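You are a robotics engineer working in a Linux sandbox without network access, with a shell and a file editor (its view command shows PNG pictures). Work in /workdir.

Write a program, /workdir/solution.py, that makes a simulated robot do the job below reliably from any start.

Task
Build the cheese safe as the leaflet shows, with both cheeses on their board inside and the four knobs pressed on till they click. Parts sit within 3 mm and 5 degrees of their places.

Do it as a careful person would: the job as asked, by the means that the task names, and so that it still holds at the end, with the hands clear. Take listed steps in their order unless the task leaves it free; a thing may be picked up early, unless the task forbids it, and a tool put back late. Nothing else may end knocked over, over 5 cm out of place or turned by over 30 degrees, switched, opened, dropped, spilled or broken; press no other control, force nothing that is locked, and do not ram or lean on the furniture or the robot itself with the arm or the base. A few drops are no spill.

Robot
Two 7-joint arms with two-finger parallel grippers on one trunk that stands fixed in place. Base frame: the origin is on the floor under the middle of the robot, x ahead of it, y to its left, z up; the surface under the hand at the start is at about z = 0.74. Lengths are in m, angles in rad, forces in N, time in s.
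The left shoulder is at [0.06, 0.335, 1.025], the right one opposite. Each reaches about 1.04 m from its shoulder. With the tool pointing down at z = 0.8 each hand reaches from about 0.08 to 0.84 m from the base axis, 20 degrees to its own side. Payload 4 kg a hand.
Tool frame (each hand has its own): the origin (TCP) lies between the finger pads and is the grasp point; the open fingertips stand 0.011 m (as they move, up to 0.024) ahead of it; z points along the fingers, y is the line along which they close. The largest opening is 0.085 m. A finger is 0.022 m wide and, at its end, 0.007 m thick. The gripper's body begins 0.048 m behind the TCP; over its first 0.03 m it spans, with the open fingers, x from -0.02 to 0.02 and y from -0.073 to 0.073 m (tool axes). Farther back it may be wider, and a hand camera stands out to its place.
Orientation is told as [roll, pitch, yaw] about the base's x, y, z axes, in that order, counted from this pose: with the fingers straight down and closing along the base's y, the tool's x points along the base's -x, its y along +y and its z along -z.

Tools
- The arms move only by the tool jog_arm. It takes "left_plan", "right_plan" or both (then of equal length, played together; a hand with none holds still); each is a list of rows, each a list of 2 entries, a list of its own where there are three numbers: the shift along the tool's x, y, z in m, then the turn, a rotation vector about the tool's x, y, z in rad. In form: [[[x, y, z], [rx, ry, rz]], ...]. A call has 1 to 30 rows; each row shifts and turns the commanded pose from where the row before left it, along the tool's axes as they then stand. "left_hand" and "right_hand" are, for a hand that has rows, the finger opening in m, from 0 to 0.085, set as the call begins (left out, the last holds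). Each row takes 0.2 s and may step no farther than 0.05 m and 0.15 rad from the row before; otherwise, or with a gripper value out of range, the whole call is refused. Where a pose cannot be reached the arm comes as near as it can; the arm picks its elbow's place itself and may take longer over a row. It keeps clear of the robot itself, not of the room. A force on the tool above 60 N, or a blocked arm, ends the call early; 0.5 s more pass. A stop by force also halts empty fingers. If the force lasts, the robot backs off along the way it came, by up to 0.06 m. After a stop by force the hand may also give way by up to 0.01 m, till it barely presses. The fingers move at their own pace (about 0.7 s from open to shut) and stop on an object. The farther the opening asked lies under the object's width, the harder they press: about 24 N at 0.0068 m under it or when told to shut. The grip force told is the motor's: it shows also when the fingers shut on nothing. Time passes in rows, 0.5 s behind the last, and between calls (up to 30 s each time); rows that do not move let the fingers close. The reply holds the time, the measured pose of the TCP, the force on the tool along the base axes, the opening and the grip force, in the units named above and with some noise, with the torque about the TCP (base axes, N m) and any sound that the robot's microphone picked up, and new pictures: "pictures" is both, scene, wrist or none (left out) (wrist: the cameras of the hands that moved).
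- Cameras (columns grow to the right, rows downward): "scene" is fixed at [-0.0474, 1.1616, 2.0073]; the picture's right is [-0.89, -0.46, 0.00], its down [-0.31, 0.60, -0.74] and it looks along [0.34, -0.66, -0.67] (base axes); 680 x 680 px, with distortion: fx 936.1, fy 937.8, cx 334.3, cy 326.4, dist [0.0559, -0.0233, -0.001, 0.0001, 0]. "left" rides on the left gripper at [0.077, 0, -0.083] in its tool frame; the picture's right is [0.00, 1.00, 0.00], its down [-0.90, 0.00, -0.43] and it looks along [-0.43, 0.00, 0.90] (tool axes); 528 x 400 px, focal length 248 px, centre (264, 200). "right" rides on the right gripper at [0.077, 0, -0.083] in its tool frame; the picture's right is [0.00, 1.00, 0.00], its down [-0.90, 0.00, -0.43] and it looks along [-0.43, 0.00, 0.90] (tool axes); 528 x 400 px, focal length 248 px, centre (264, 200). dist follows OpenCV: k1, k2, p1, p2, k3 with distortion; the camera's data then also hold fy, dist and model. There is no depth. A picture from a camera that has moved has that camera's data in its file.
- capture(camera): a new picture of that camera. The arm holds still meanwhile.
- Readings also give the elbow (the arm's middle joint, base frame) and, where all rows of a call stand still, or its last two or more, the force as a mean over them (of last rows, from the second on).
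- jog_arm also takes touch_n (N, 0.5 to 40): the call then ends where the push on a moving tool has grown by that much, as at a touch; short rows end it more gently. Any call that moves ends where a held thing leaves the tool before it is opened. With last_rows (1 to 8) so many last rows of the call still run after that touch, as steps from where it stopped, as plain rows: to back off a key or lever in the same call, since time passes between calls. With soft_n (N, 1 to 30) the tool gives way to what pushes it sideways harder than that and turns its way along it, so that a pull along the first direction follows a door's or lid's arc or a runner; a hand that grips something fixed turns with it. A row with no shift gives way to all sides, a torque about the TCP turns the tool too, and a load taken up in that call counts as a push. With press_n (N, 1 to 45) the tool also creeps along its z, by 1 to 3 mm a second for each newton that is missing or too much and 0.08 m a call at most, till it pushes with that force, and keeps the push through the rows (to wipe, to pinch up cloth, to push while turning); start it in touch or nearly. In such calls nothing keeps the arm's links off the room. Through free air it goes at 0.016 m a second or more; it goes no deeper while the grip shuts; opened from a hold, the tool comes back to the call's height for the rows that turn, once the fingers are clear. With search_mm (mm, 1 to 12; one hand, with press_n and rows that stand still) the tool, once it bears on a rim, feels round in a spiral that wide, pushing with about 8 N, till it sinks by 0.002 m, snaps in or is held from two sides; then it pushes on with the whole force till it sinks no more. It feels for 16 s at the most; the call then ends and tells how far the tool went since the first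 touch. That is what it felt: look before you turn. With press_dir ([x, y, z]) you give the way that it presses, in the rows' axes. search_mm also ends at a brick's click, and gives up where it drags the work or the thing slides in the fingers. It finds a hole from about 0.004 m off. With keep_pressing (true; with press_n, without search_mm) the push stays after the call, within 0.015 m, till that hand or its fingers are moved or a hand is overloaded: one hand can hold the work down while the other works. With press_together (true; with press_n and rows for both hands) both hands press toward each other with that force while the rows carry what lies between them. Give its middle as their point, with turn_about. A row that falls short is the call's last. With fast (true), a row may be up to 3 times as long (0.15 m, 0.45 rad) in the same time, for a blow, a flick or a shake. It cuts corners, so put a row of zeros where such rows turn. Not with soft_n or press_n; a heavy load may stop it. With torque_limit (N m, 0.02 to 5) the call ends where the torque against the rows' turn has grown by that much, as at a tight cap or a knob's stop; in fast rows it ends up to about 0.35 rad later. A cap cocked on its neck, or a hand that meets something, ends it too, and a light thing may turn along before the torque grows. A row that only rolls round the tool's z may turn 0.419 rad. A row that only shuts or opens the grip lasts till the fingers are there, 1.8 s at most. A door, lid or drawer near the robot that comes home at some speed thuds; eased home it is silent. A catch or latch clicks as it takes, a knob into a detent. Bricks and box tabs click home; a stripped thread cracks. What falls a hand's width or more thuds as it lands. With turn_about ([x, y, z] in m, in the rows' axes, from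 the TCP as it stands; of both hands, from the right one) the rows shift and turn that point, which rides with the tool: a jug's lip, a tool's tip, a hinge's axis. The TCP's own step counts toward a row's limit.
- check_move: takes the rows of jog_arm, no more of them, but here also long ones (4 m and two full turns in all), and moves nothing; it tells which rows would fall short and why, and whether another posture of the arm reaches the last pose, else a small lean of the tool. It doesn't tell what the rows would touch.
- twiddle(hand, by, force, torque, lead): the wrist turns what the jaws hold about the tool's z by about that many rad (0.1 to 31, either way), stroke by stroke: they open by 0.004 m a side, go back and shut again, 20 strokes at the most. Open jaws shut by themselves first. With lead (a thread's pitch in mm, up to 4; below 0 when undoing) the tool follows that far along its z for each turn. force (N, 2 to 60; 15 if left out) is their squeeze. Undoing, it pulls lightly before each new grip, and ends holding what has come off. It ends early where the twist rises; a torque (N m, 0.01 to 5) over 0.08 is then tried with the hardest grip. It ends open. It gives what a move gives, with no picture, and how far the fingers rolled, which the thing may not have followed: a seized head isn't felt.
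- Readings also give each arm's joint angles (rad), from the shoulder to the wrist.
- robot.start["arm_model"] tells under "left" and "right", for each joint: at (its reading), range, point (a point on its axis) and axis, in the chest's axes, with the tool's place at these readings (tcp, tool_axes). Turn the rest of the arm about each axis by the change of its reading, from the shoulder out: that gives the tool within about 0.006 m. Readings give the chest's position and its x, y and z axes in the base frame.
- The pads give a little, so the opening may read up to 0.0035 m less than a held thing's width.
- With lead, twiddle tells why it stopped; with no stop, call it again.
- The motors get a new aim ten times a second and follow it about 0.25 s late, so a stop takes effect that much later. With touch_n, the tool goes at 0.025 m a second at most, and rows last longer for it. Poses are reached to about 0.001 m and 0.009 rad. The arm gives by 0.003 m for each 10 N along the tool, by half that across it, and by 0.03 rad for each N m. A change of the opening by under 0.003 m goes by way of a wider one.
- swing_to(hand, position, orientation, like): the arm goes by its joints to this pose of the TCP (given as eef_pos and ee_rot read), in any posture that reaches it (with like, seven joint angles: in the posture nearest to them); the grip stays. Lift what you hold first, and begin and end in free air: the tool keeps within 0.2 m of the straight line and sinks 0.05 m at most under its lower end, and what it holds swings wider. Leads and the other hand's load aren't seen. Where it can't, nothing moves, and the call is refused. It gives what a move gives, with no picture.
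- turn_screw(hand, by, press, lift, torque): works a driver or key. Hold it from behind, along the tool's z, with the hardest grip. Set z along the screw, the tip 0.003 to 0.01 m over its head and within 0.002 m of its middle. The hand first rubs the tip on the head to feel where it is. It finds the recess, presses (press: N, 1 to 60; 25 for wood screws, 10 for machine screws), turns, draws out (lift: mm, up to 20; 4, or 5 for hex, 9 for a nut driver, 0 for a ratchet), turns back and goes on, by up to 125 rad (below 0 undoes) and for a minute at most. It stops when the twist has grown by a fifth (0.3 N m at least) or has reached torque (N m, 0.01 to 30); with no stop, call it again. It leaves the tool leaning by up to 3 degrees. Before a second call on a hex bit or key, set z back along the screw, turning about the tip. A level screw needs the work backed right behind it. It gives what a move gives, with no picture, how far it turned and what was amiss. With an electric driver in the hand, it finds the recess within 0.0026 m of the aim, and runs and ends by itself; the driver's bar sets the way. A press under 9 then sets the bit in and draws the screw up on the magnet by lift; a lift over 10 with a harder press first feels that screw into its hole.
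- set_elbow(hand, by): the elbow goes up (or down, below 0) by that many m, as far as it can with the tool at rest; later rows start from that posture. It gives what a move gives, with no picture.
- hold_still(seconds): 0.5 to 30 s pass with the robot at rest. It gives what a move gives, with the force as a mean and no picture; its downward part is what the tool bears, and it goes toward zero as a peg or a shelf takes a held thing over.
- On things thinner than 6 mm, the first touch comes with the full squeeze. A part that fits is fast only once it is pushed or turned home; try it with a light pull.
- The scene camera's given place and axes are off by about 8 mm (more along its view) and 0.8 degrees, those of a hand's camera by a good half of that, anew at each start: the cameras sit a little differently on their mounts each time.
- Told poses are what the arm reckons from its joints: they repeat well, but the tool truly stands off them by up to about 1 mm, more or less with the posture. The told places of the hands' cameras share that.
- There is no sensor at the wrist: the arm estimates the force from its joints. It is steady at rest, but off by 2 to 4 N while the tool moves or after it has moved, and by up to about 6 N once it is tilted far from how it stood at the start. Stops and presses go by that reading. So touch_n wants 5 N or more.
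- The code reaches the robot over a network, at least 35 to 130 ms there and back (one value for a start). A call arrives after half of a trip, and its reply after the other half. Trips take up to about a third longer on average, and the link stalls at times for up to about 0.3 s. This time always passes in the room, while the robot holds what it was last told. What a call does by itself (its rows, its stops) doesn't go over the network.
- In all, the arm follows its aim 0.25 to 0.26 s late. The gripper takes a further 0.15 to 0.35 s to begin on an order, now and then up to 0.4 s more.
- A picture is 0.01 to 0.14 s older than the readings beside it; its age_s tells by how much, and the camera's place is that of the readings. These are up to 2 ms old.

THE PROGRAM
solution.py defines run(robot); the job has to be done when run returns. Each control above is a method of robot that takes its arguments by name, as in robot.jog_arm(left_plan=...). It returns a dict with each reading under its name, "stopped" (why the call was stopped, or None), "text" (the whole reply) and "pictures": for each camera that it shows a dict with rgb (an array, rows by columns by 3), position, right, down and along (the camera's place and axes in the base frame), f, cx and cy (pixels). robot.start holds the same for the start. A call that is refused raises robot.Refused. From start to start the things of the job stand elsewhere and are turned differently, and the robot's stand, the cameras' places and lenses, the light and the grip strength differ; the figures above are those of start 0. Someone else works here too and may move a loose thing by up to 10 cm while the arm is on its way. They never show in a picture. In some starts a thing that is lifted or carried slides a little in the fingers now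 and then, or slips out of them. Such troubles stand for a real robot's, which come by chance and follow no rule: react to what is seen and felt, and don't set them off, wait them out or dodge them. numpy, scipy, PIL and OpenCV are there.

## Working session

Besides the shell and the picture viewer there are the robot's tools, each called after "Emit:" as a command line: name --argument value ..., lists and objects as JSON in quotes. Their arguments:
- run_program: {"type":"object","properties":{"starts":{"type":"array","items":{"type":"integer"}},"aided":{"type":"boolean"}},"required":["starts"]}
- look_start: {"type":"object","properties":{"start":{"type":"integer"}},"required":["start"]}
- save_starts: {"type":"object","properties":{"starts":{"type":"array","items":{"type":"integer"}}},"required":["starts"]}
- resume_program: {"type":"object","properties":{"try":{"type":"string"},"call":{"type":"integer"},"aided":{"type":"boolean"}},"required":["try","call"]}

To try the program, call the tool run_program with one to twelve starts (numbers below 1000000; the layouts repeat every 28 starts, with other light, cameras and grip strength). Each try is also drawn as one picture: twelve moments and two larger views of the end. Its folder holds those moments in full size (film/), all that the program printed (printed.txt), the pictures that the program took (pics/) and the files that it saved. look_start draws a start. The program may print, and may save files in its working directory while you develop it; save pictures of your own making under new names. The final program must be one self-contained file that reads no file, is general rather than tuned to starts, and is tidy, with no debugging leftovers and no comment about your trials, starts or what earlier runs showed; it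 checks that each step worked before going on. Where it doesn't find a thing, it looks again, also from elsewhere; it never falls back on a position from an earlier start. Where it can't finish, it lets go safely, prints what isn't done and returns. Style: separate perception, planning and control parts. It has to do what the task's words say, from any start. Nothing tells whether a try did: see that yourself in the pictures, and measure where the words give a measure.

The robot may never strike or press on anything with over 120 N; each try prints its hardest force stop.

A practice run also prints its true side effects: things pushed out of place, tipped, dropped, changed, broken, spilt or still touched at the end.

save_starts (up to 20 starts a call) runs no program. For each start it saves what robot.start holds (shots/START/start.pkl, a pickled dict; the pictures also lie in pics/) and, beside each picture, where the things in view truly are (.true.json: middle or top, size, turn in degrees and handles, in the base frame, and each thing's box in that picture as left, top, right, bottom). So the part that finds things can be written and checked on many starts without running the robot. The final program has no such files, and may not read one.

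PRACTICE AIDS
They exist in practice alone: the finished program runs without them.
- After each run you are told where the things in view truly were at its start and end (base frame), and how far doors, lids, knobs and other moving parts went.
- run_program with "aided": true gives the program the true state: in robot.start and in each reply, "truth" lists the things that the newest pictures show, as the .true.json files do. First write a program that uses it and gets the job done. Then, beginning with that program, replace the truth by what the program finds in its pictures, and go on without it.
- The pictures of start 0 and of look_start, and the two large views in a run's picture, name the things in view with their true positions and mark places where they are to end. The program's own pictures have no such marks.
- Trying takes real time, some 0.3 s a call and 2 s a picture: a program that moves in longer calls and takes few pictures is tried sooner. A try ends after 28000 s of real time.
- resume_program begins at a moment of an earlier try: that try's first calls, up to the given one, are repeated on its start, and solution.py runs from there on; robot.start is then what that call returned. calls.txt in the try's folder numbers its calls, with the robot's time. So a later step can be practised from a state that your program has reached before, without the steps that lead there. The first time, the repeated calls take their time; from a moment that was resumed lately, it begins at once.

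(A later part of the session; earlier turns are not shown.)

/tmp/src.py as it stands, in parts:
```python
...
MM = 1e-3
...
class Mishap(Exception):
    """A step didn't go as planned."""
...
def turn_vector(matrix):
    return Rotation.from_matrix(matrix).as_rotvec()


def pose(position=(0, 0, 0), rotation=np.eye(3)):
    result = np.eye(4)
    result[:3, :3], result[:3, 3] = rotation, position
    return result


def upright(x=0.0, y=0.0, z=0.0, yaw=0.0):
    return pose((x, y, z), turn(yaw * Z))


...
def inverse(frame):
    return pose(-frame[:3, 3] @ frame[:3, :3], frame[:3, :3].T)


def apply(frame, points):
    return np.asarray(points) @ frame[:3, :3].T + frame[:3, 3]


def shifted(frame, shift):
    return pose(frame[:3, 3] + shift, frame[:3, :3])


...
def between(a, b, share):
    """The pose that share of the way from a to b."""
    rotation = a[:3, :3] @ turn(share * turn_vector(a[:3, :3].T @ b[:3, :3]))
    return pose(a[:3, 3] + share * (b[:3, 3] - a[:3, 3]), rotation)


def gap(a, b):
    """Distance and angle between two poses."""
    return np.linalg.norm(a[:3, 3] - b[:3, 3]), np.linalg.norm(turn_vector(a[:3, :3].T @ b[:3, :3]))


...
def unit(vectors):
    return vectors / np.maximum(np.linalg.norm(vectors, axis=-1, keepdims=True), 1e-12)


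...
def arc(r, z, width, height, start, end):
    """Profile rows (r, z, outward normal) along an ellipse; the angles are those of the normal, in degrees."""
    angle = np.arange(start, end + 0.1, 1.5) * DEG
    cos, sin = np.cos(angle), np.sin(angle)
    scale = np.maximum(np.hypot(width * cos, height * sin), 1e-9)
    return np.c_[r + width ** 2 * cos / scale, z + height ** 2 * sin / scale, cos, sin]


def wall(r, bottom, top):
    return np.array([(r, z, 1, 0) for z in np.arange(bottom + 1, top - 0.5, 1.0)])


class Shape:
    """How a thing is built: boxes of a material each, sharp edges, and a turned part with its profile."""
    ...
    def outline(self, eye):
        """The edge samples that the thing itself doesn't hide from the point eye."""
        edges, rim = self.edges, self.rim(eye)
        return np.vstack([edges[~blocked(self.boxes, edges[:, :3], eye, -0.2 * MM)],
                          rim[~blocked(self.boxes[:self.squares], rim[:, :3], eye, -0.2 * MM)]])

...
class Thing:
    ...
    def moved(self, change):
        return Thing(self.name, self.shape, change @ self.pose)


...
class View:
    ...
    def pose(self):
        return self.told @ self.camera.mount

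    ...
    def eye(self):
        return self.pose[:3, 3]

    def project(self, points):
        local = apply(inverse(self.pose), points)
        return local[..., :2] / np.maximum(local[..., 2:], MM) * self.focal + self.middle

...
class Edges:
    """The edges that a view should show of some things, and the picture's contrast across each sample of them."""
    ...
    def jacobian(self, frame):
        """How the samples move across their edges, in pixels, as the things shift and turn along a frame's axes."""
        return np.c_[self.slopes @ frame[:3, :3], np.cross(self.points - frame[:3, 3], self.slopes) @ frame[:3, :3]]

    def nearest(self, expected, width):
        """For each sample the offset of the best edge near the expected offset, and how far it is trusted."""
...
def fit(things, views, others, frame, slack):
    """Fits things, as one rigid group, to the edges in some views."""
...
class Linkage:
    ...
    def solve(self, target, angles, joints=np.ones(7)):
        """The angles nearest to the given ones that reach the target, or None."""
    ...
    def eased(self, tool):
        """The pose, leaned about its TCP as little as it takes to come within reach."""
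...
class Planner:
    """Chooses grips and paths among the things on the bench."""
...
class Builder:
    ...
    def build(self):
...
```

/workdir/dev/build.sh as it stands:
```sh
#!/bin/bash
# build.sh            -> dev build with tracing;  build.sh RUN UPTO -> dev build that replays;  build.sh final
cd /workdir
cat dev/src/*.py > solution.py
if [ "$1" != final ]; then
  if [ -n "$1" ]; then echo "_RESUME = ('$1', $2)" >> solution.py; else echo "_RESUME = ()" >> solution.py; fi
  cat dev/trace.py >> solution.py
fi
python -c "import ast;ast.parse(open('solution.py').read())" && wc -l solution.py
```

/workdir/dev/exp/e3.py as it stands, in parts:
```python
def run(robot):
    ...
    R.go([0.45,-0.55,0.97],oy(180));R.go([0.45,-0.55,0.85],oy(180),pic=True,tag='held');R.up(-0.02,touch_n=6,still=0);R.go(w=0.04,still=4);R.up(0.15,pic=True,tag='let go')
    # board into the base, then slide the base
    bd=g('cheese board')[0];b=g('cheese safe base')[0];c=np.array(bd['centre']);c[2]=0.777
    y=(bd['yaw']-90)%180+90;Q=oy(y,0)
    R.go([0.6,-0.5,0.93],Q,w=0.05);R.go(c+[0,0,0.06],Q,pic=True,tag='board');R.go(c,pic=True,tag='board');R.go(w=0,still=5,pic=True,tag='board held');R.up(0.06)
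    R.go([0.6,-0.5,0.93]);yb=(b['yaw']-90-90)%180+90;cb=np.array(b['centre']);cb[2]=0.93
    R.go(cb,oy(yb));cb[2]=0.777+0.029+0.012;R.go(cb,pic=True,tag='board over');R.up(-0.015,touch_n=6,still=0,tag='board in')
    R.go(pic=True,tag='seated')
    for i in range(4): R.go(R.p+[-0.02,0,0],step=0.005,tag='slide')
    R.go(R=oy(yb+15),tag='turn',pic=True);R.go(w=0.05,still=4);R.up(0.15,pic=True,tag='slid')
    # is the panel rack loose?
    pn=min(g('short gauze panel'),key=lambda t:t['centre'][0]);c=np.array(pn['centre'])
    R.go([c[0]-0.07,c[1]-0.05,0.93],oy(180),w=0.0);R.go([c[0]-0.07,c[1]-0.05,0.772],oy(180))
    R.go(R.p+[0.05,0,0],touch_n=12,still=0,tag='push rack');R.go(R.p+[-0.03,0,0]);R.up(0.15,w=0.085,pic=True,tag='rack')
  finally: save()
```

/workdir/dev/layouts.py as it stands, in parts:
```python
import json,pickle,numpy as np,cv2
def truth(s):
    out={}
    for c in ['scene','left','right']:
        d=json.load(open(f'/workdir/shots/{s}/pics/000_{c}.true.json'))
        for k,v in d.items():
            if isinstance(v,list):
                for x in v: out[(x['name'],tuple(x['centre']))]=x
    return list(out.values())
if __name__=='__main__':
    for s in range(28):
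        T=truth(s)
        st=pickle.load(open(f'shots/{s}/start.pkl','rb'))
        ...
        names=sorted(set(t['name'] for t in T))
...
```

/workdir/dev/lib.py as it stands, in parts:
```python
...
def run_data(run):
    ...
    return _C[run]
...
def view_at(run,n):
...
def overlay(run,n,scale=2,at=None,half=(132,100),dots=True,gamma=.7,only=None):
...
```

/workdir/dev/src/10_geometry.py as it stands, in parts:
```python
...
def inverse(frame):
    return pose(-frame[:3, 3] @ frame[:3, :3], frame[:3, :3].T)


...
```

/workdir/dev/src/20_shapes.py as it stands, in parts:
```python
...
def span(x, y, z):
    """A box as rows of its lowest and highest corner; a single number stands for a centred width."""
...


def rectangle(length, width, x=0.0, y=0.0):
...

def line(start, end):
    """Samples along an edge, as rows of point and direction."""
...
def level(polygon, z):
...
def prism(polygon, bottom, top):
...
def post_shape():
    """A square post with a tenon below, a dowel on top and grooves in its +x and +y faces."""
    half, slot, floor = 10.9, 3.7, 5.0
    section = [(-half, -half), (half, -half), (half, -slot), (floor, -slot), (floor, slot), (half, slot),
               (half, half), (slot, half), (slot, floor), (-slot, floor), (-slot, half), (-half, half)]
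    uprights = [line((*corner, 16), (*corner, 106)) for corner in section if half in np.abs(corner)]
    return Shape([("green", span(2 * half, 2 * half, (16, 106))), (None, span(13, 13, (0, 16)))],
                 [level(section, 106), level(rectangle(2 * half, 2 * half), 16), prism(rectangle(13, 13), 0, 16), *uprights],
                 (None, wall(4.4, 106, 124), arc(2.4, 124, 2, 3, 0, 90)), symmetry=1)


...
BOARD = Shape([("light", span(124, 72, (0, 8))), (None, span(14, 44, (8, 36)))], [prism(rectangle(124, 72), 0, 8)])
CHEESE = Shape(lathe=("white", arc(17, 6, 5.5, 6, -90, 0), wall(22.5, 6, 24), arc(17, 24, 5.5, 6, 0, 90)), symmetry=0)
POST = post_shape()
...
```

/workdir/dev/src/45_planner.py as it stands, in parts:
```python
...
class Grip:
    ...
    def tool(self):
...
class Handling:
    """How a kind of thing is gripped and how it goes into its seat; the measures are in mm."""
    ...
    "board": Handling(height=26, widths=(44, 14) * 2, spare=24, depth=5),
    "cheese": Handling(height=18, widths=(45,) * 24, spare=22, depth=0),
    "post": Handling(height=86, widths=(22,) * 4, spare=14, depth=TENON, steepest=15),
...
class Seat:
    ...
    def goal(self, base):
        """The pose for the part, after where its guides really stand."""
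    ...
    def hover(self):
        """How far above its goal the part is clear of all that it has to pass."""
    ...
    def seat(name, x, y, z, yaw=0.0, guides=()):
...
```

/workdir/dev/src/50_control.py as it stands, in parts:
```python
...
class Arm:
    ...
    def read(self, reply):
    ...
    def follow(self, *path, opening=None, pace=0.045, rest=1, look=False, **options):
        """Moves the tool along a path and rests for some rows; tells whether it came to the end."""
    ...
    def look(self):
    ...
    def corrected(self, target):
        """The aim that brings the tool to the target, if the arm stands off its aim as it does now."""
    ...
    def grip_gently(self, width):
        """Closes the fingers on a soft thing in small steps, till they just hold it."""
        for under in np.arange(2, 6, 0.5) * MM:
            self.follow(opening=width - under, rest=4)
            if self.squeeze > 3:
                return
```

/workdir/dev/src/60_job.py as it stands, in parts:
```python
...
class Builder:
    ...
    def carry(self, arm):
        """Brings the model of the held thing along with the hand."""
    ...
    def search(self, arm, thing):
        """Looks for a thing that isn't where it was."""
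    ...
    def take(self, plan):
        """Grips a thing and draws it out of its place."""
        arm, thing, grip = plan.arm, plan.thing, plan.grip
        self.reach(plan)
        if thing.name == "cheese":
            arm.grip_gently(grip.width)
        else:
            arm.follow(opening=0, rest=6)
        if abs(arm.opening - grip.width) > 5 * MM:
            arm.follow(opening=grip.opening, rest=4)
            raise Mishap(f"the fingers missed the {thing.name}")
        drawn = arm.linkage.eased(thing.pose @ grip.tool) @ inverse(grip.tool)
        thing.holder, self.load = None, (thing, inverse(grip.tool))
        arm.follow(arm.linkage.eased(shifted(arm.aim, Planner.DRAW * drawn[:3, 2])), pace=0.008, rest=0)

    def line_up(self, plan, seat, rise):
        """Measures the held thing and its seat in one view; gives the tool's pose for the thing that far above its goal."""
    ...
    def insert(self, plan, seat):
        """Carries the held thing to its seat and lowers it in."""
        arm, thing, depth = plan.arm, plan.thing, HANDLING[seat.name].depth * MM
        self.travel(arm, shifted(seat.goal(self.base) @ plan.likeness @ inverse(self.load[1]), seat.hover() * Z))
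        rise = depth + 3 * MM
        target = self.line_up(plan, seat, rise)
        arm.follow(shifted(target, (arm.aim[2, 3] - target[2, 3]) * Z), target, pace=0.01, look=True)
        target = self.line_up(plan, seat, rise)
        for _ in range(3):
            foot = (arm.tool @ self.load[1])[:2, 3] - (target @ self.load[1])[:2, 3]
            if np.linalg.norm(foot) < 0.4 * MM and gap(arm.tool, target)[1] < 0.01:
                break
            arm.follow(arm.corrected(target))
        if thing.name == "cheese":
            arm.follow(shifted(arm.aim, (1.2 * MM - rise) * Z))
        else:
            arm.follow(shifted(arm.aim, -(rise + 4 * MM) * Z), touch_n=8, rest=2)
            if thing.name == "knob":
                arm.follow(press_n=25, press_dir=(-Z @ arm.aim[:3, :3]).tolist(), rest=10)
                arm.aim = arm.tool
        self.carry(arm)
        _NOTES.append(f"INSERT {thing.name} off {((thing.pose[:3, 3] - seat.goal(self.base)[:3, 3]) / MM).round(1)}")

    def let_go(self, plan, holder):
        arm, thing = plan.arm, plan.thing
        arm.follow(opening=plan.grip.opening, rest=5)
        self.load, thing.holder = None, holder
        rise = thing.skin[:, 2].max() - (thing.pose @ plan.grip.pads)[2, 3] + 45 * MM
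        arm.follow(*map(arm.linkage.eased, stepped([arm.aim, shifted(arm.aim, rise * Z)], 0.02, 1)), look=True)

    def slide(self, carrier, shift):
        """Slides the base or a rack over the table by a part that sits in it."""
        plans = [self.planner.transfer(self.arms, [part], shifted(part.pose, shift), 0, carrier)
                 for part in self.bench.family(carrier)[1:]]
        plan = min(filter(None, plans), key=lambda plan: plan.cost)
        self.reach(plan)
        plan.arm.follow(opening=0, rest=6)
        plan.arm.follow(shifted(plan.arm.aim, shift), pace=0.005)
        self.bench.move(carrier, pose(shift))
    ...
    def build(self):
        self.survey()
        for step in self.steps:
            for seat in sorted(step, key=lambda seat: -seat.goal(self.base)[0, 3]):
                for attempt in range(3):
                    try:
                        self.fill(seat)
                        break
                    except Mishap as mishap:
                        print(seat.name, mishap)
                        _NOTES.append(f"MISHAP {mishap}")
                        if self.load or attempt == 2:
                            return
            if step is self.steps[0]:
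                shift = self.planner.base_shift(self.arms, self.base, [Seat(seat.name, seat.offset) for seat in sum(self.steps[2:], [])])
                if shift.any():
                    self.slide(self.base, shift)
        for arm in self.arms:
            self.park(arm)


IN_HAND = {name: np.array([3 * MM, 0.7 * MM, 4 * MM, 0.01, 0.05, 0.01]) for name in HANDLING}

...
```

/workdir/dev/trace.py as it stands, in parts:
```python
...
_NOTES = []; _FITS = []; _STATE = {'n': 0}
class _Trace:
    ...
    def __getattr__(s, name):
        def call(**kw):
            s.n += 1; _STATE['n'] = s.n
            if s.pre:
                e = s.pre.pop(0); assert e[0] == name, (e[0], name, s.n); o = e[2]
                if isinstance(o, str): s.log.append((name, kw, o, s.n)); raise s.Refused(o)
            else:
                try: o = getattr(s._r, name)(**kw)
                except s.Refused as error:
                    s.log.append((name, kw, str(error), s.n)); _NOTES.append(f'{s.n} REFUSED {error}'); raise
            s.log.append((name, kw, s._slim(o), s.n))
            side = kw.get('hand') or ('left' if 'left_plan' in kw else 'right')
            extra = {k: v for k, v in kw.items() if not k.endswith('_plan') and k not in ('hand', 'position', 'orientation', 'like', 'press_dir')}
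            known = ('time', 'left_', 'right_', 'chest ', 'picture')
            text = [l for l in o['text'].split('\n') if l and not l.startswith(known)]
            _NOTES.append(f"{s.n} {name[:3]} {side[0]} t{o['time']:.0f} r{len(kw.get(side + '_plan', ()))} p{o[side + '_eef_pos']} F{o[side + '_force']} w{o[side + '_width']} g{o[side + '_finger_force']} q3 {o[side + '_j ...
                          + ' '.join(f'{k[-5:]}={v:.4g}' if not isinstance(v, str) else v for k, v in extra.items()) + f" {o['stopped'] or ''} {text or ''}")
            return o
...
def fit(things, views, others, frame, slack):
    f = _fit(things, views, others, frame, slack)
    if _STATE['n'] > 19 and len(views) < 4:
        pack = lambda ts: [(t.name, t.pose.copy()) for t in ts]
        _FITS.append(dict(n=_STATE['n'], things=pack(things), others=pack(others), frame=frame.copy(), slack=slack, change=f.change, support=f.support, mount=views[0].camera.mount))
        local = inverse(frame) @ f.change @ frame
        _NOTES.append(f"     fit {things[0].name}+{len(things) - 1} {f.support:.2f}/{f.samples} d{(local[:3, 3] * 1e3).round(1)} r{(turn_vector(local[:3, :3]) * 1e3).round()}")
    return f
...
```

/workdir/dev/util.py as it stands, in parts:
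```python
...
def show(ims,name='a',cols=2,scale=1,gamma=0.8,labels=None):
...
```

View /workdir/dev/a.png

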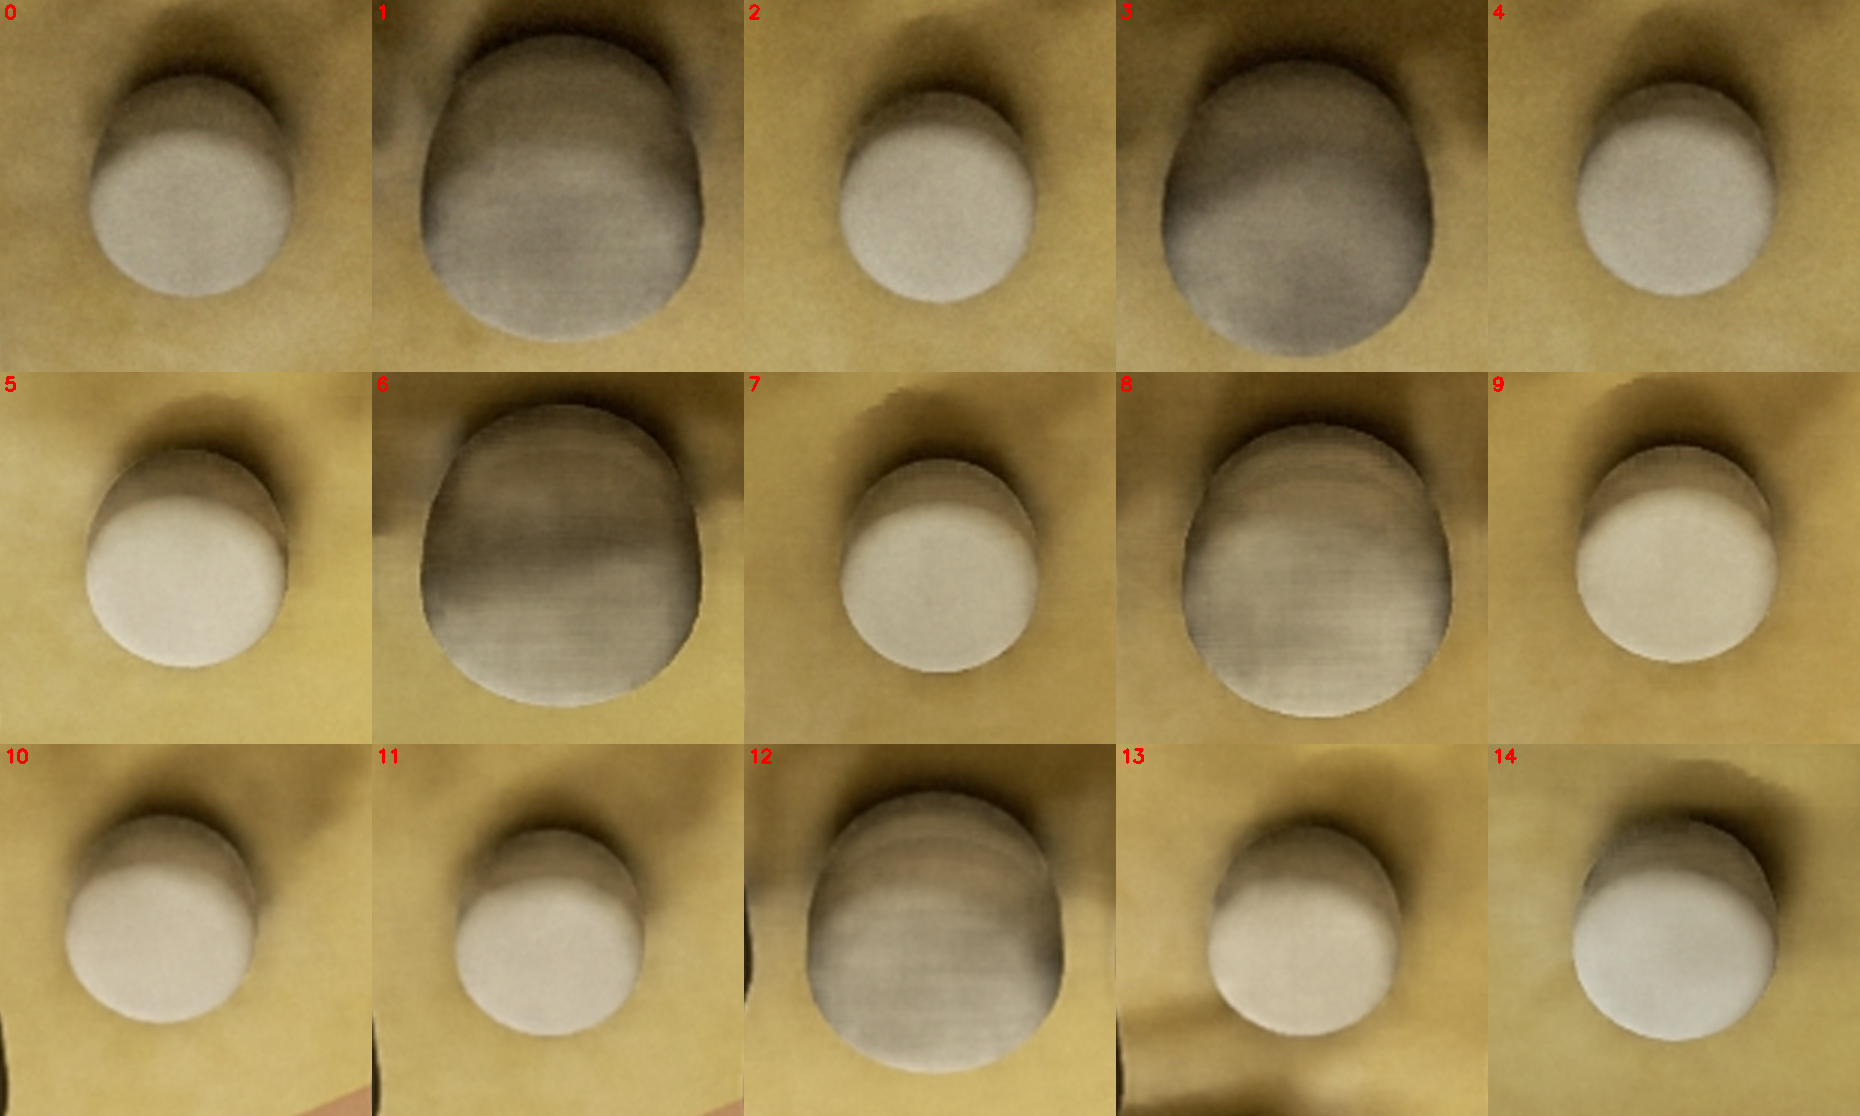

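```bash
cd /workdir/dev; cat > sf.py <<'E'
from lib import *
from scipy.optimize import minimize
def shapefit(items,build,x0,slack,iters=4,sig=3):
    """items: [views, pose, others]; alternate pose fits and Gauss-Newton on the shape parameters (jointly, by Schur)"""
    x=np.array(list(x0.values()),float);keys=list(x0)
    for it in range(iters):
        sh=build(**dict(zip(keys,x)));N=np.eye(len(x))/sig**2;b=(np.array(list(x0.values()))-x)/sig**2;sup=[];dz=[]
        alts=[build(**dict(zip(keys,x+0.3*e))) for e in np.eye(len(x))]
        for item in items:
            views,p,others=item;t=Thing('x',sh,p);f=fit([t],views,others,p,slack);t=t.moved(f.change);sup.append(f.support);dz.append((t.pose-p)[2,3]*1e3)
            Js,Jp,r,w=[],[],[],[]
            for v in views:
                e=Edges(v,[t],others,4);o,tr=e.nearest(np.zeros(len(e.points)),1.5 if it<2 else .8);uv=v.project(e.points)
                n=np.stack([unit(np.stack([(v.project(e.points+1e-5*a)-uv)/1e-5 for a in (X,Y,Z)],1).transpose(0,2,1)[:,k]) for k in (0,1)],1)
                A=np.stack([(v.project(e.points+1e-5*a)-uv)/1e-5 for a in (X,Y,Z)],1);nrm=np.stack([np.linalg.lstsq(a,s,rcond=None)[0] for a,s in zip(A,e.slopes)])
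                cols=[]
                for a in alts:
                    q=a.outline(apply(inverse(t.pose),v.eye));P=apply(t.pose,q[:,:3]);D=q[:,3:]@t.pose[:3,:3].T;u2=v.project(P);d2=unit(v.project(P+1e-4*D)-u2)
                    j=np.argmin(np.linalg.norm(P[None]-e.points[:,None],axis=2)+abs(d2@nrm.T).T*2e-3,axis=1);n2=d2[j][:,::-1]*(-1,1)
                    cols.append(np.clip(((u2[j]-uv)*n2).sum(1)/np.where(abs((nrm*n2).sum(1))>.5,(nrm*n2).sum(1),9)/0.3,-4,4))
                Js.append(np.array(cols).T);Jp.append(e.jacobian(t.pose));r.append(o);w.append(tr)
            Js,Jp,r,w=np.vstack(Js),np.vstack(Jp),np.concatenate(r),np.concatenate(w)
            d=inverse(p)@t.pose;drift=np.r_[d[:3,3],turn_vector(d[:3,:3])]
            App=Jp.T@(w[:,None]*Jp)+np.diag(slack**-2.);Asp=Js.T@(w[:,None]*Jp);bp=Jp.T@(w*r)-drift/slack**2
            N+=Js.T@(w[:,None]*Js)-Asp@np.linalg.solve(App,Asp.T);b+=Js.T@(w*r)-Asp@np.linalg.solve(App,bp)
        print(dict(zip(keys,x.round(2).tolist())),'support %.3f min %.2f dz %.2f +-%.2f'%(np.mean(sup),np.min(sup),np.mean(dz),np.std(dz)))
        x=x+np.clip(np.linalg.solve(N,b),-2,2)
    return dict(zip(keys,x))
E
cat > x.py <<'E'
from sf import *
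items=[]
for r in ['012_start0','012_start29','012_start33','012_start39']:
    P,F=run_data(r);last=None
    for f in F:
        if f['things'][0][0]=='cheese' and len(f['others'])>3 and f['slack'][0]>.003:
            v=view_at(r,f['n']);p=f['change']@f['things'][0][1];d=np.linalg.norm(p[:3,3]-v.eye)
            if d<.15 and last is not None and f['support']>.45: items.append([[last,v],upright(*p[:2,3],f['things'][0][1][2,3]),[]])
            last=v if d<.2 else None
print(len(items))
b=lambda R,w,h,wb,hb,H:Shape(lathe=("white",arc(R-wb,hb,wb,hb,-90,0),wall(R,hb,H-h).reshape(-1,4),arc(R-w,H-h,w,h,0,90)),symmetry=0)
shapefit(items,b,dict(R=22.3,w=6,h=10,wb=6,hb=10,H=30),np.array([3e-3,3e-3,3e-4,1e-3,1e-3,1e-3]),7)
E
python x.py
```

```text
9
{'R': 22.3, 'w': 6.0, 'h': 10.0, 'wb': 6.0, 'hb': 10.0, 'H': 30.0} support 0.646 min 0.60 dz -0.02 +-0.20
{'R': 22.23, 'w': 4.28, 'h': 12.0, 'wb': 4.0, 'hb': 8.92, 'H': 29.92} support 0.713 min 0.68 dz -0.37 +-0.31
{'R': 22.25, 'w': 4.19, 'h': 14.0, 'wb': 3.6, 'hb': 9.54, 'H': 29.58} support 0.735 min 0.70 dz -0.04 +-0.29
{'R': 22.25, 'w': 4.12, 'h': 14.34, 'wb': 3.61, 'hb': 9.87, 'H': 29.57} support 0.735 min 0.69 dz -0.01 +-0.30
{'R': 22.25, 'w': 4.05, 'h': 14.54, 'wb': 3.58, 'hb': 10.3, 'H': 29.56} support 0.733 min 0.69 dz -0.00 +-0.30
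{'R': 22.28, 'w': 3.99, 'h': 15.06, 'wb': 3.5, 'hb': 10.52, 'H': 29.47} support 0.737 min 0.69 dz -0.00 +-0.30
{'R': 22.28, 'w': 3.93, 'h': 15.19, 'wb': 3.51, 'hb': 10.58, 'H': 29.43} support 0.737 min 0.69 dz -0.00 +-0.30
```

```bash
cd /workdir; grep -h "changed by as much" runs/012_start33/notes.txt | head -1 | cut -c90-420; python - <<'E'
import re
p='dev/src/20_shapes.py';s=open(p).read()
s=s.replace('''CHEESE = Shape(lathe=("white", arc(17, 6, 5.5, 6, -90, 0), wall(22.5, 6, 24), arc(17, 24, 5.5, 6, 0, 90)), symmetry=0)''','''CHEESE = Shape(lathe=("white", arc(18.4, 14.8, 3.9, 14.8, -90, 90)), symmetry=0)''')
s=s.replace('''    return Shape([("green", span(2 * half, 2 * half, (16, 106))), (None, span(13, 13, (0, 16)))],
                 [level(section, 106), level(rectangle(2 * half, 2 * half), 16), prism(rectangle(13, 13), 0, 16), *uprights],
''','''    shoulders = [line((*corner, 16), (*corner * inward, 16))
                 for corner in rectangle(2 * half, 2 * half) for inward in ((0.6, 1), (1, 0.6))]
    return Shape([("green", span(2 * half, 2 * half, (16, 106))), (None, span(13, 13, (0, 16)))],
                 [level(section, 106), prism(rectangle(13, 13), 0, 16), *uprights, *shoulders],
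''')
open(p,'w').write(s)
p='dev/src/45_planner.py';s=open(p).read()
s=s.replace('"cheese": Handling(height=18, widths=(45,)','"cheese": Handling(height=17, widths=(44.5,)')
open(p,'w').write(s)
p='dev/src/50_control.py';s=open(p).read()
s=s.replace("np.arange(2, 6, 0.5) * MM","np.arange(2, 5, 0.5) * MM")
s+='''
    def press(self, force, **options):
        """Pushes straight down with that force."""
        self.follow(press_n=force, press_dir=(-Z @ self.aim[:3, :3]).tolist(), rest=10, **options)
        self.aim = self.tool
'''
open(p,'w').write(s)
p='dev/src/60_job.py';s=open(p).read()
a=s.index("        rise = depth + 3 * MM");b=s.index("    def let_go")
s=s[:a]+'''        rise = depth + 3 * MM

        def left():
            self.carry(arm)
            _NOTES.append(f"INSERT {thing.name} off {((thing.pose[:3, 3] - seat.goal(self.base)[:3, 3]) / MM).round(1)}")
            return thing.pose[2, 3] - seat.goal(self.base)[2, 3]

        for _ in range(3):
            target = self.line_up(plan, seat, rise)
            arm.follow(shifted(target, (arm.aim[2, 3] - target[2, 3]) * Z), target, pace=0.01, look=True)
            target = self.line_up(plan, seat, rise)
            for _ in range(2):
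                foot = (arm.tool @ self.load[1])[:2, 3] - (target @ self.load[1])[:2, 3]
                if np.linalg.norm(foot) < 0.6 * MM and gap(arm.tool, target)[1] < 0.012:
                    break
                arm.follow(between(arm.aim, arm.corrected(target), 0.7))
            if thing.name == "cheese":
                arm.follow(shifted(arm.aim, (1.2 * MM - left()) * Z))
                return
            arm.follow(shifted(arm.aim, -(rise + 4 * MM) * Z), touch_n=7, rest=2, look=True)
            if left() > 3 * MM and thing.name != "knob":
                arm.press(12, search_mm=4)
                if left() > 3 * MM:
                    arm.follow(shifted(arm.aim, -(left() + 4 * MM) * Z), touch_n=7, rest=2, look=True)
            if thing.name == "knob":
                arm.press(25, search_mm=3, look=True)
            if left() < 3 * MM:
                return
            arm.follow(shifted(arm.aim, (seat.hover() - left()) * Z), pace=0.01)
            arm.aim = arm.tool
            arm.look()
        raise Mishap(f"the {thing.name} doesn't go in")

'''+s[b:]
s=s.replace('''0.02, 1)), look=True)
''','''0.02, 1)), look=True)
        arm.aim = arm.tool
''')
s=s.replace('''                        if self.load or attempt == 2:
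                            return
''','''                        if self.load and "left the tool" in str(mishap):
                            thing, self.load = self.load[0], None
                            arm = min(self.arms, key=lambda arm: np.linalg.norm(arm.tool[:3, 3] - thing.centre))
                            arm.follow(opening=0.085, look=True)
                            self.search(arm, thing)
                        if self.load or attempt == 2:
                            return
''').replace("np.array([3 * MM, 0.7 * MM, 4 * MM, 0.01, 0.05, 0.01])","np.array([1.5 * MM, 0.7 * MM, 2 * MM, 0.006, 0.015, 0.01])")
open(p,'w').write(s)
p='dev/trace.py';s=open(p).read()
s=s.replace("'chest ', 'picture')","'chest ', 'picture', 'left joints', 'right joints', 'stopped')").replace("""{o['stopped'] or ''}""","""{(o['stopped'] or '').replace('the force on the tool changed by as much as was asked', 'TOUCH').split('; the commanded')[0]}""")
open(p,'w').write(s)
E
dev/build.sh
```

```text
=8 stopped in row 2 (right hand): the force on the tool changed by as much as was asked; the commanded pose now lies on the row's line, as far along as the tool got ["right joints allow a turn about the tool's z of: [3.665, -4.538]", "stopped in row 2 (right hand): the force on the tool changed by as much as was asked; the comman
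1468 solution.py
```

Emit:
run_program --starts '[0,33,39]'

```text
start 0: the program ran to its end; ended at 227 s after 76 calls; force stops 0; side effects: cs post1 is still touched; picture: runs/013_start0/film.png
truly, at the start (base frame, m): cheese safe base middle [0.496, -0.152, 0.757], turned -88.0 degrees; corner post middle [0.493, 0.169, 0.811], turned -94.0 degrees; corner post middle [0.489, 0.119, 0.811], turned -94.0 degrees; corner post middle [0.486, 0.069, 0.811], turned -94.0 degrees; corner post middle [0.483, 0.019, 0.811], turned -94.0 degrees; short gauze panel middle [0.561, -0.377, 0.792], turned -95.0 degrees; short gauze panel middle [0.601, -0.381, 0.792], turned -95.0 degrees; long gauze panel middle [0.641, -0.384, 0.792], turned -95.0 degrees; long gauze panel middle [0.681, -0.388, 0.792], turned -95.0 degrees; cheese board middle [0.66, -0.07, 0.758], turned 85.0 degrees; small goat cheese middle [0.845, -0.498, 0.755], turned 128.0 degrees; small goat cheese middle [0.7, -0.565, 0.755], turned 81.0 degrees; cheese safe roof middle [0.643, 0.126, 0.761], turned -85.0 degrees; wooden knob middle [0.852, 0.199, 0.753], turned -37.0 degrees; wooden knob middle [0.755, 0.292, 0.753], turned 162.0 degrees; wooden knob middle [0.653, 0.399, 0.753], turned -153.0 degrees
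truly, at the end (base frame, m): cheese safe base middle [0.496, -0.152, 0.757], turned -88.0 degrees; corner post middle [0.555, -0.229, 0.816], turned 92.0 degrees; corner post middle [0.549, -0.07, 0.848], turned -178.0 degrees; corner post middle [0.486, 0.069, 0.811], turned -94.0 degrees; corner post middle [0.483, 0.019, 0.811], turned -94.0 degrees; short gauze panel middle [0.561, -0.377, 0.792], turned -95.0 degrees; short gauze panel middle [0.601, -0.381, 0.792], turned -95.0 degrees; long gauze panel middle [0.641, -0.384, 0.792], turned -95.0 degrees; long gauze panel middle [0.681, -0.388, 0.792], turned -95.0 degrees; cheese board middle [0.497, -0.152, 0.787], turned 92.0 degrees; small goat cheese middle [0.495, -0.119, 0.793], turned -126.0 degrees; small goat cheese middle [0.498, -0.187, 0.793], turned 173.0 degrees; cheese safe roof middle [0.643, 0.126, 0.761], turned -85.0 degrees; wooden knob middle [0.852, 0.199, 0.753], turned -37.0 degrees; wooden knob middle [0.755, 0.292, 0.753], turned 162.0 degrees; wooden knob middle [0.653, 0.399, 0.753], turned -153.0 degrees
post the base has been moved
calls 76 real 168 cpu 20

start 33: the program ran to its end; ended at 241 s after 80 calls; force stops 0; side effects: cs post1 is still touched; picture: runs/013_start33/film.png
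truly, at the start (base frame, m): cheese safe base middle [0.442, -0.137, 0.757], turned -179.0 degrees; corner post middle [0.428, 0.241, 0.811], turned -84.0 degrees; corner post middle [0.434, 0.191, 0.811], turned -84.0 degrees; corner post middle [0.439, 0.141, 0.811], turned -84.0 degrees; corner post middle [0.444, 0.092, 0.811], turned -84.0 degrees; short gauze panel middle [0.519, -0.359, 0.792], turned -77.0 degrees; short gauze panel middle [0.558, -0.35, 0.792], turned -77.0 degrees; long gauze panel middle [0.597, -0.341, 0.792], turned -77.0 degrees; long gauze panel middle [0.636, -0.332, 0.792], turned -77.0 degrees; cheese board middle [0.632, -0.543, 0.758], turned -139.0 degrees; small goat cheese middle [0.386, -0.541, 0.755], turned -28.0 degrees; small goat cheese middle [0.738, -0.42, 0.755], turned -28.0 degrees; cheese safe roof middle [0.586, 0.191, 0.761], turned -84.0 degrees; wooden knob middle [0.507, 0.356, 0.753], turned 40.0 degrees; wooden knob middle [0.613, 0.343, 0.753], turned 143.0 degrees; wooden knob middle [0.528, 0.036, 0.753], turned -59.0 degrees
truly, at the end (base frame, m): cheese safe base middle [0.442, -0.137, 0.757], turned -179.0 degrees; corner post middle [0.523, -0.192, 0.816], turned 91.0 degrees; corner post middle [0.52, -0.079, 0.846], turned -179.0 degrees; corner post middle [0.439, 0.141, 0.811], turned -84.0 degrees; corner post middle [0.444, 0.092, 0.811], turned -84.0 degrees; short gauze panel middle [0.519, -0.359, 0.792], turned -77.0 degrees; short gauze panel middle [0.558, -0.35, 0.792], turned -77.0 degrees; long gauze panel middle [0.597, -0.341, 0.792], turned -77.0 degrees; long gauze panel middle [0.636, -0.332, 0.792], turned -77.0 degrees; cheese board middle [0.442, -0.136, 0.787], turned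 1.0 degrees; small goat cheese middle [0.475, -0.136, 0.793], turned 3.0 degrees; small goat cheese middle [0.407, -0.137, 0.793], turned -27.0 degrees; cheese safe roof middle [0.586, 0.191, 0.761], turned -84.0 degrees; wooden knob middle [0.507, 0.356, 0.753], turned 40.0 degrees; wooden knob middle [0.613, 0.343, 0.753], turned 143.0 degrees; wooden knob middle [0.528, 0.036, 0.753], turned -59.0 degrees
board the board has been moved
post the base has been moved
calls 80 real 179 cpu 21

start 39: the program ran to its end; ended at 242 s after 80 calls; force stops 0; side effects: cs post0 is still touched; picture: runs/013_start39/film.png
truly, at the start (base frame, m): cheese safe base middle [0.476, -0.045, 0.757], turned 179.0 degrees; corner post middle [0.459, 0.238, 0.811], turned -97.0 degrees; corner post middle [0.454, 0.188, 0.811], turned -97.0 degrees; corner post middle [0.448, 0.138, 0.811], turned -97.0 degrees; corner post middle [0.442, 0.089, 0.811], turned -97.0 degrees; short gauze panel middle [0.582, -0.343, 0.792], turned -87.0 degrees; short gauze panel middle [0.622, -0.341, 0.792], turned -87.0 degrees; long gauze panel middle [0.662, -0.338, 0.792], turned -87.0 degrees; long gauze panel middle [0.702, -0.336, 0.792], turned -87.0 degrees; cheese board middle [0.399, -0.243, 0.758], turned -64.0 degrees; small goat cheese middle [0.511, -0.21, 0.755], turned -125.0 degrees; small goat cheese middle [0.457, -0.412, 0.755], turned -75.0 degrees; cheese safe roof middle [0.594, 0.198, 0.761], turned -90.0 degrees; wooden knob middle [0.55, 0.406, 0.753], turned 145.0 degrees; wooden knob middle [0.381, 0.089, 0.753], turned -78.0 degrees; wooden knob middle [0.752, 0.156, 0.753], turned -63.0 degrees
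truly, at the end (base frame, m): cheese safe base middle [0.476, -0.045, 0.757], turned 179.0 degrees; corner post middle [0.552, -0.102, 0.845], turned 89.0 degrees; corner post middle [0.556, 0.009, 0.816], turned 180.0 degrees; corner post middle [0.448, 0.138, 0.811], turned -97.0 degrees; corner post middle [0.442, 0.089, 0.811], turned -97.0 degrees; short gauze panel middle [0.582, -0.343, 0.792], turned -87.0 degrees; short gauze panel middle [0.622, -0.341, 0.792], turned -87.0 degrees; long gauze panel middle [0.662, -0.338, 0.792], turned -87.0 degrees; long gauze panel middle [0.702, -0.336, 0.792], turned -87.0 degrees; cheese board middle [0.4, -0.242, 0.758], turned -64.0 degrees; small goat cheese middle [0.512, -0.046, 0.784], turned -139.0 degrees; small goat cheese middle [0.444, -0.041, 0.784], turned -62.0 degrees; cheese safe roof middle [0.594, 0.198, 0.761], turned -90.0 degrees; wooden knob middle [0.381, 0.089, 0.753], turned -78.0 degrees; wooden knob middle [0.358, 0.272, 0.753], turned -78.0 degrees; panel holder middle [0.642, -0.339, 0.754], turned -87.0 degrees
post the base has been moved
calls 80 real 180 cpu 20
```

```bash
cd /workdir; tail -32 runs/013_start0/notes.txt | cut -c1-260; echo; sed -n '19,42p' runs/013_start39/notes.txt | cut -c1-200;  grep -h -A3 "rch_mm" runs/013_start3*/notes.txt | cut -c1-330; grep -A4 "PLAN board" runs/013_start33/notes.txt | cut -c1-200
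```

```text
61 jog r t190 r6 p[0.4928, 0.1701, 0.8493] F[-0.7, 0.8, 1.5] w0.0223 g23.9 q3 -0.03 _hand=0  
62 jog r t191 r4 p[0.4926, 0.1697, 0.8742] F[-0.3, 1.7, 0.4] w0.0223 g23.8 q3 -0.04   
63 jog r t198 r30 p[0.5548, -0.2299, 0.8853] F[-1.3, 0.1, 0.2] w0.022 g24.2 q3 0.63   
64 jog r t199 r1 p[0.5549, -0.2295, 0.8851] F[-1.3, 0.0, -0.3] w0.022 g23.6 q3 0.63 wrist  
     fit post+0 0.56/80 d[-0.4 -0.5  0.5] r[ 3.  2. -1.]
     fit base+3 0.73/190 d[ 0.7 -0.2 -0.4] r[ 2. -2. -0.]
65 jog r t200 r4 p[0.5551, -0.2293, 0.8721] F[-0.6, -0.3, 0.1] w0.022 g24.0 q3 0.62 wrist  
     fit post+0 0.59/81 d[-0.1 -0.   0.1] r[3. 3. 1.]
     fit base+3 0.70/187 d[-0.3  0.1 -0.1] r[ 2. -3. -1.]
66 jog r t202 r3 p[0.5554, -0.2294, 0.8545] F[0.6, -0.7, 1.0] w0.022 g23.8 q3 0.61 uch_n=7 wrist stopped in row 2 (right hand): TOUCH 
INSERT post off [0.6 0.3 1.2]
INSERT post off [0.6 0.3 1.2]
67 jog r t204 r5 p[0.5554, -0.2294, 0.8545] F[0.3, 0.0, 0.1] w0.0365 g0.0 q3 0.61 _hand=0.036  
68 jog r t206 r6 p[0.5557, -0.2294, 0.9403] F[-1.2, 1.1, 0.6] w0.0365 g0.2 q3 0.65 wrist  
     fit base+4 0.74/381 d[-0.6 -0.6  0.8] r[-2. -1.  1.]
     fit post+0 0.63/98 d[ 0.  -0.8  0.5] r[-3.  7. 26.]
PLAN post right pitch 0 cost 0.01
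69 jog r t207 r2 p[0.5556, -0.2288, 0.9901] F[-0.3, 0.4, -0.3] w0.0365 g0.1 q3 0.67   
70 swi r t214 r0 p[0.4896, 0.1198, 0.9906] F[-0.6, 0.4, 0.9] w0.0365 g0.0 q3 -0.02   
71 jog r t215 r3 p[0.4893, 0.1199, 0.9249] F[-0.3, 1.2, 0.8] w0.0365 g0.0 q3 -0.02 _hand=0.036 wrist  
     fit post rack+3 0.74/326 d[-0.3 -0.   0.8] r[-3.  1. -4.]
     fit post+0 0.76/94 d[-0.1  0.3 -0.2] r[ 3.  1. -2.]
72 jog r t216 r1 p[0.4893, 0.12, 0.9054] F[0.2, 0.4, 1.0] w0.0365 g0.1 q3 -0.02   
73 jog r t219 r3 p[0.4896, 0.1195, 0.8489] F[0.3, 1.2, 0.9] w0.0365 g0.1 q3 -0.03 uch_n=10 wrist  
     fit post rack+3 0.66/228 d[0.1 0.4 1. ] r[-1. -0. -2.]
     fit post+0 0.67/99 d[-0.   0.2  0.1] r[ 2. -0.  8.]
74 jog r t221 r6 p[0.4896, 0.1195, 0.8489] F[0.3, 1.2, 1.1] w0.022 g23.7 q3 -0.03 _hand=0  
75 jog r t222 r4 p[0.4896, 0.1195, 0.8738] F[-1.1, 0.5, -0.3] w0.022 g23.8 q3 -0.03   
76 jog r t227 r19 p[0.5493, -0.0707, 0.8854] F[-0.2, 0.5, -0.4] w0.022 g23.4 q3 0.27 wrist  
     fit post+0 0.80/82 d[ 0.1 -0.4  0.2] r[ 1.  4. -0.]
     fit base+4 0.28/297 d[ 1.7 -2.8  4.1] r[-1.  1.  1.]
MISHAP the base has been moved

PLAN board left pitch 0 cost 0.01
19 swi r t112 r0 p[0.3602, -0.5599, 1.0798] F[0.8, -0.8, -0.2] w0.0851 g0.1 q3 -0.01   
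20 jog l t119 r30 p[0.3983, -0.2422, 1.0076] F[0.7, -0.1, 0.4] w0.0683 g0.0 q3 -0.60 _hand=0.068  
21 jog l t121 r6 p[0.3989, -0.2413, 0.8246] F[0.6, -0.7, 0.5] w0.0683 g0.1 q3 -0.62 _hand=0.068 wrist  
     fit board+0 0.79/88 d[-0.3 -0.8 -0.3] r[ 0. -2. -2.]
22 jog l t122 r1 p[0.3998, -0.2415, 0.803] F[0.5, -0.8, 2.5] w0.0683 g0.1 q3 -0.61   
23 jog l t124 r2 p[0.3996, -0.2415, 0.7777] F[2.0, -0.1, 0.7] w0.0683 g0.1 q3 -0.60 uch_n=10 wrist  
     fit board+0 0.68/85 d[ 0.3 -0.2  0.8] r[ 0. -0.  4.]
24 jog l t126 r6 p[0.4003, -0.2415, 0.778] F[1.4, 0.2, 0.5] w0.044 g25.8 q3 -0.60 _hand=0  
25 jog l t128 r4 p[0.4, -0.2421, 0.8031] F[1.3, -0.6, -0.9] w0.0 g18.5 q3 -0.61  stopped in row 4 (left hand): the held thing left the tool 
26 jog l t131 r12 p[0.4755, -0.0451, 0.8281] F[1.6, -0.5, 0.1] w0.0 g19.1 q3 -0.40 wrist  
     fit board+0 0.51/70 d[4.1 0.  5.9] r[-0. -3.  4.]
     fit base+0 0.88/82 d[0.7 0.1 0.9] r[-1. -1. -1.]
27 jog l t132 r3 p[0.4729, -0.0451, 0.8226] F[1.2, -0.5, 1.9] w0.0 g18.7 q3 -0.39 wrist  
     fit board+0 0.59/72 d[ 2.5 -1.1 -0.1] r[ 3. -8. -0.]
     fit base+0 0.87/82 d[ 0.2 -0.2  0.8] r[-1. -1.  0.]
28 jog l t133 r2 p[0.4706, -0.0458, 0.8212] F[1.1, -0.4, 2.0] w0.0 g18.3 q3 -0.39   
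29 jog l t134 r2 p[0.4712, -0.0462, 0.8217] F[0.6, 0.6, 0.9] w0.0 g18.3 q3 -0.39   
30 jog l t136 r3 p[0.4711, -0.0462, 0.8092] F[0.3, -0.2, 2.6] w0.0 g19.2 q3 -0.38 uch_n=7 wrist  
INSERT board off [ 0.9 -0.  -4.3]
INSERT board off [ 0.9 -0.  -4.3]
31 jog l t138 r5 p[0.4712, -0.046, 0.809] F[1.2, 0.9, 2.7] w0.068 g0.1 q3 -0.38 _hand=0.068  
32 jog l t139 r4 p[0.4706, -0.0459, 0.8644] F[0.7, -0.4, -0.6] w0.068 g0.1 q3 -0.42 wrist  
     fit base+1 0.73/193 d[-0.1  0.2  0.8] r[-0.  1. -0.]
PLAN board right pitch 0 cost 0.01
19 jog r t111 r21 p[0.6312, -0.5452, 0.8224] F[0.3, -0.5, 0.7] w0.0685 g0.1 q3 0.40 _hand=0.068 wrist  
20 jog r t112 r5 p[0.6311, -0.5451, 0.9915] F[-1.6, -0.5, -0.2] w0.0678 g0.0 q3 0.40   
21 jog r t113 r1 p[0.6316, -0.5449, 0.9911] F[-0.3, -0.3, -0.9] w0.0685 g0.1 q3 0.40 wrist  
     fit board+0 0.85/88 d[-1.6  1.9 -0.4] r[ 0. -1. -6.]
--
PLAN board right pitch 0 cost 0.01
22 swi r t119 r0 p[0.5573, -0.602, 0.991] F[1.6, -1.1, 0.2] w0.0685 g0.0 q3 0.03   
23 jog r t120 r6 p[0.5568, -0.6012, 0.825] F[1.0, 0.4, 0.7] w0.0384 g0.0 q3 0.03 _hand=0.038 wrist  
     fit board+0 0.76/82 d[ 0.1  0.9 -0. ] r[-1. -0. -1.]
24 jog r t121 r1 p[0.557, -0.6004, 0.806] F[1.6, -0.3, 1.4] w0.0384 g0.0 q3 0.03   
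```

```bash
cd /workdir/dev; sed -i "s/_STATE\['n'\] > 19/_STATE['n'] >= 19/" trace.py; cat > x.py <<'E'
from lib import *
show([overlay('013_start0',76,2),overlay('013_start33',80,2)],cols=2,gamma=1,scale=.9)
E
python x.py
```

```text
(no output)
```

View /workdir/dev/a.png

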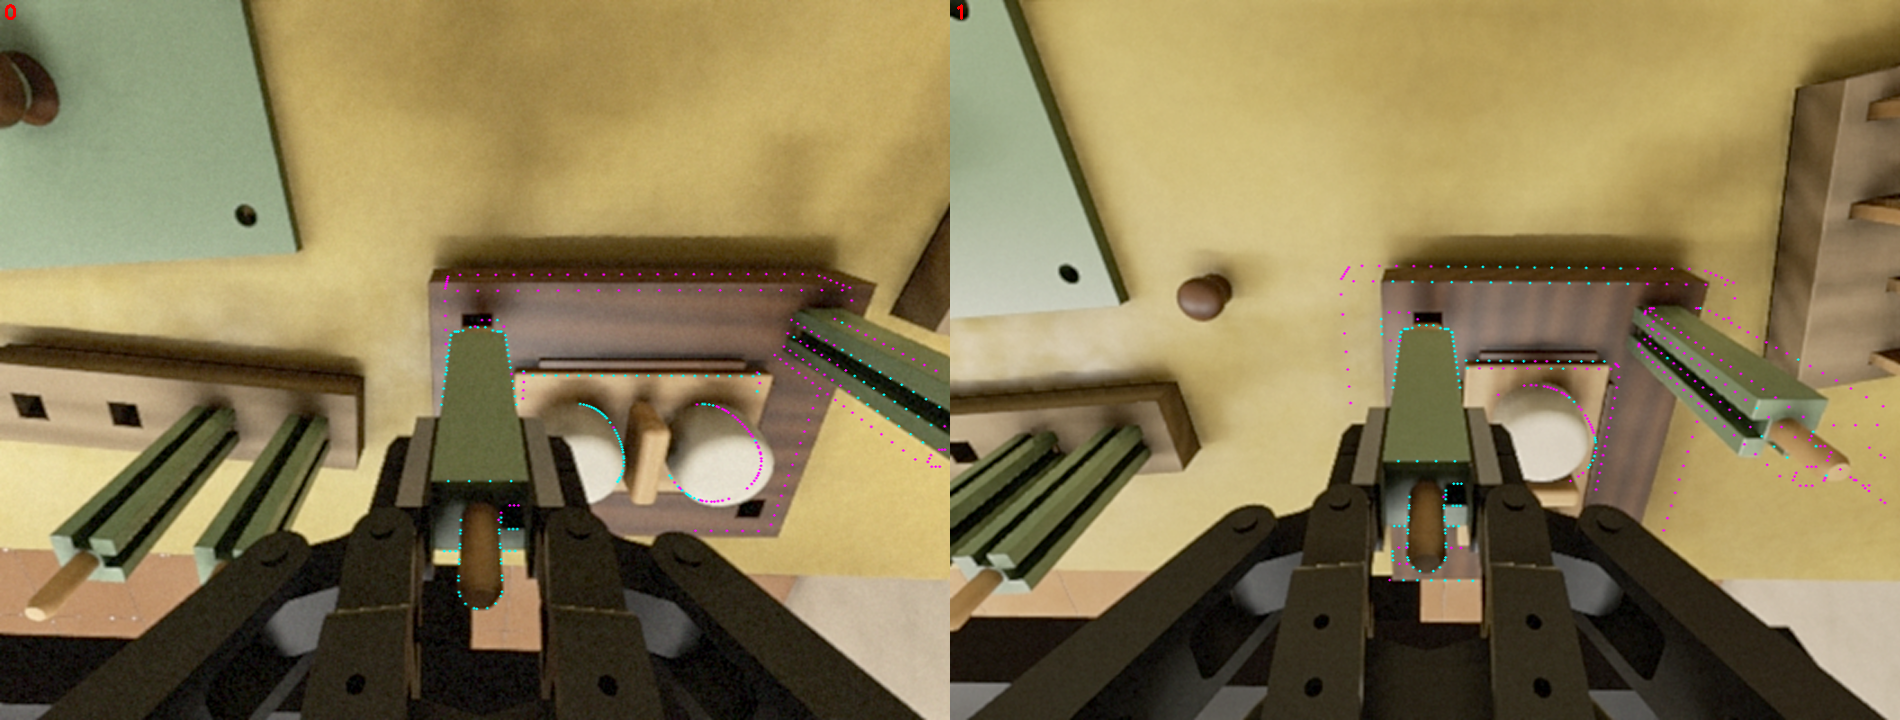

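```bash
cd /workdir; python - <<'E'
import pickle,numpy as np
F=pickle.load(open('runs/013_start0/fits.pkl','rb'))
print([float('%.0e'%(np.linalg.det(f['frame'][:3,:3])-1)) for f in F if f['things'][0][0]=='base'])
p='dev/src/10_geometry.py';s=open(p).read()
s=s.replace("    return pose(-frame[:3, 3] @ frame[:3, :3], frame[:3, :3].T)","    return np.linalg.inv(frame)")
open(p,'w').write(s)
p='dev/src/60_job.py';s=open(p).read()
s=s.replace('''        thing.holder, self.load = None, (thing, inverse(grip.tool))
        arm.follow(arm.linkage.eased(shifted(arm.aim, Planner.DRAW * drawn[:3, 2])), pace=0.008, rest=0)
''','''        arm.follow(arm.linkage.eased(shifted(arm.aim, Planner.DRAW * drawn[:3, 2])), pace=0.008, rest=2)
        if arm.stopped or arm.opening < grip.width - 3 * MM:
            arm.follow(shifted(arm.aim, 0.03 * Z), rest=0)
            arm.follow(opening=grip.opening, rest=3, look=True)
            raise Mishap(f"the {thing.name} slipped out")
        thing.holder, self.load = None, (thing, inverse(grip.tool))
''').replace("range(3):\n                    try","range(4):\n                    try").replace("attempt == 2","attempt == 3")
open(p,'w').write(s)
E
dev/build.sh
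```

```text
[-7e-16, -8e-15, -1e-13, -2e-12, -2e-11, -3e-10, -4e-09, -6e-08, -8e-07, -1e-05, -0.0002, -0.002, -0.03]
1472 solution.py
```

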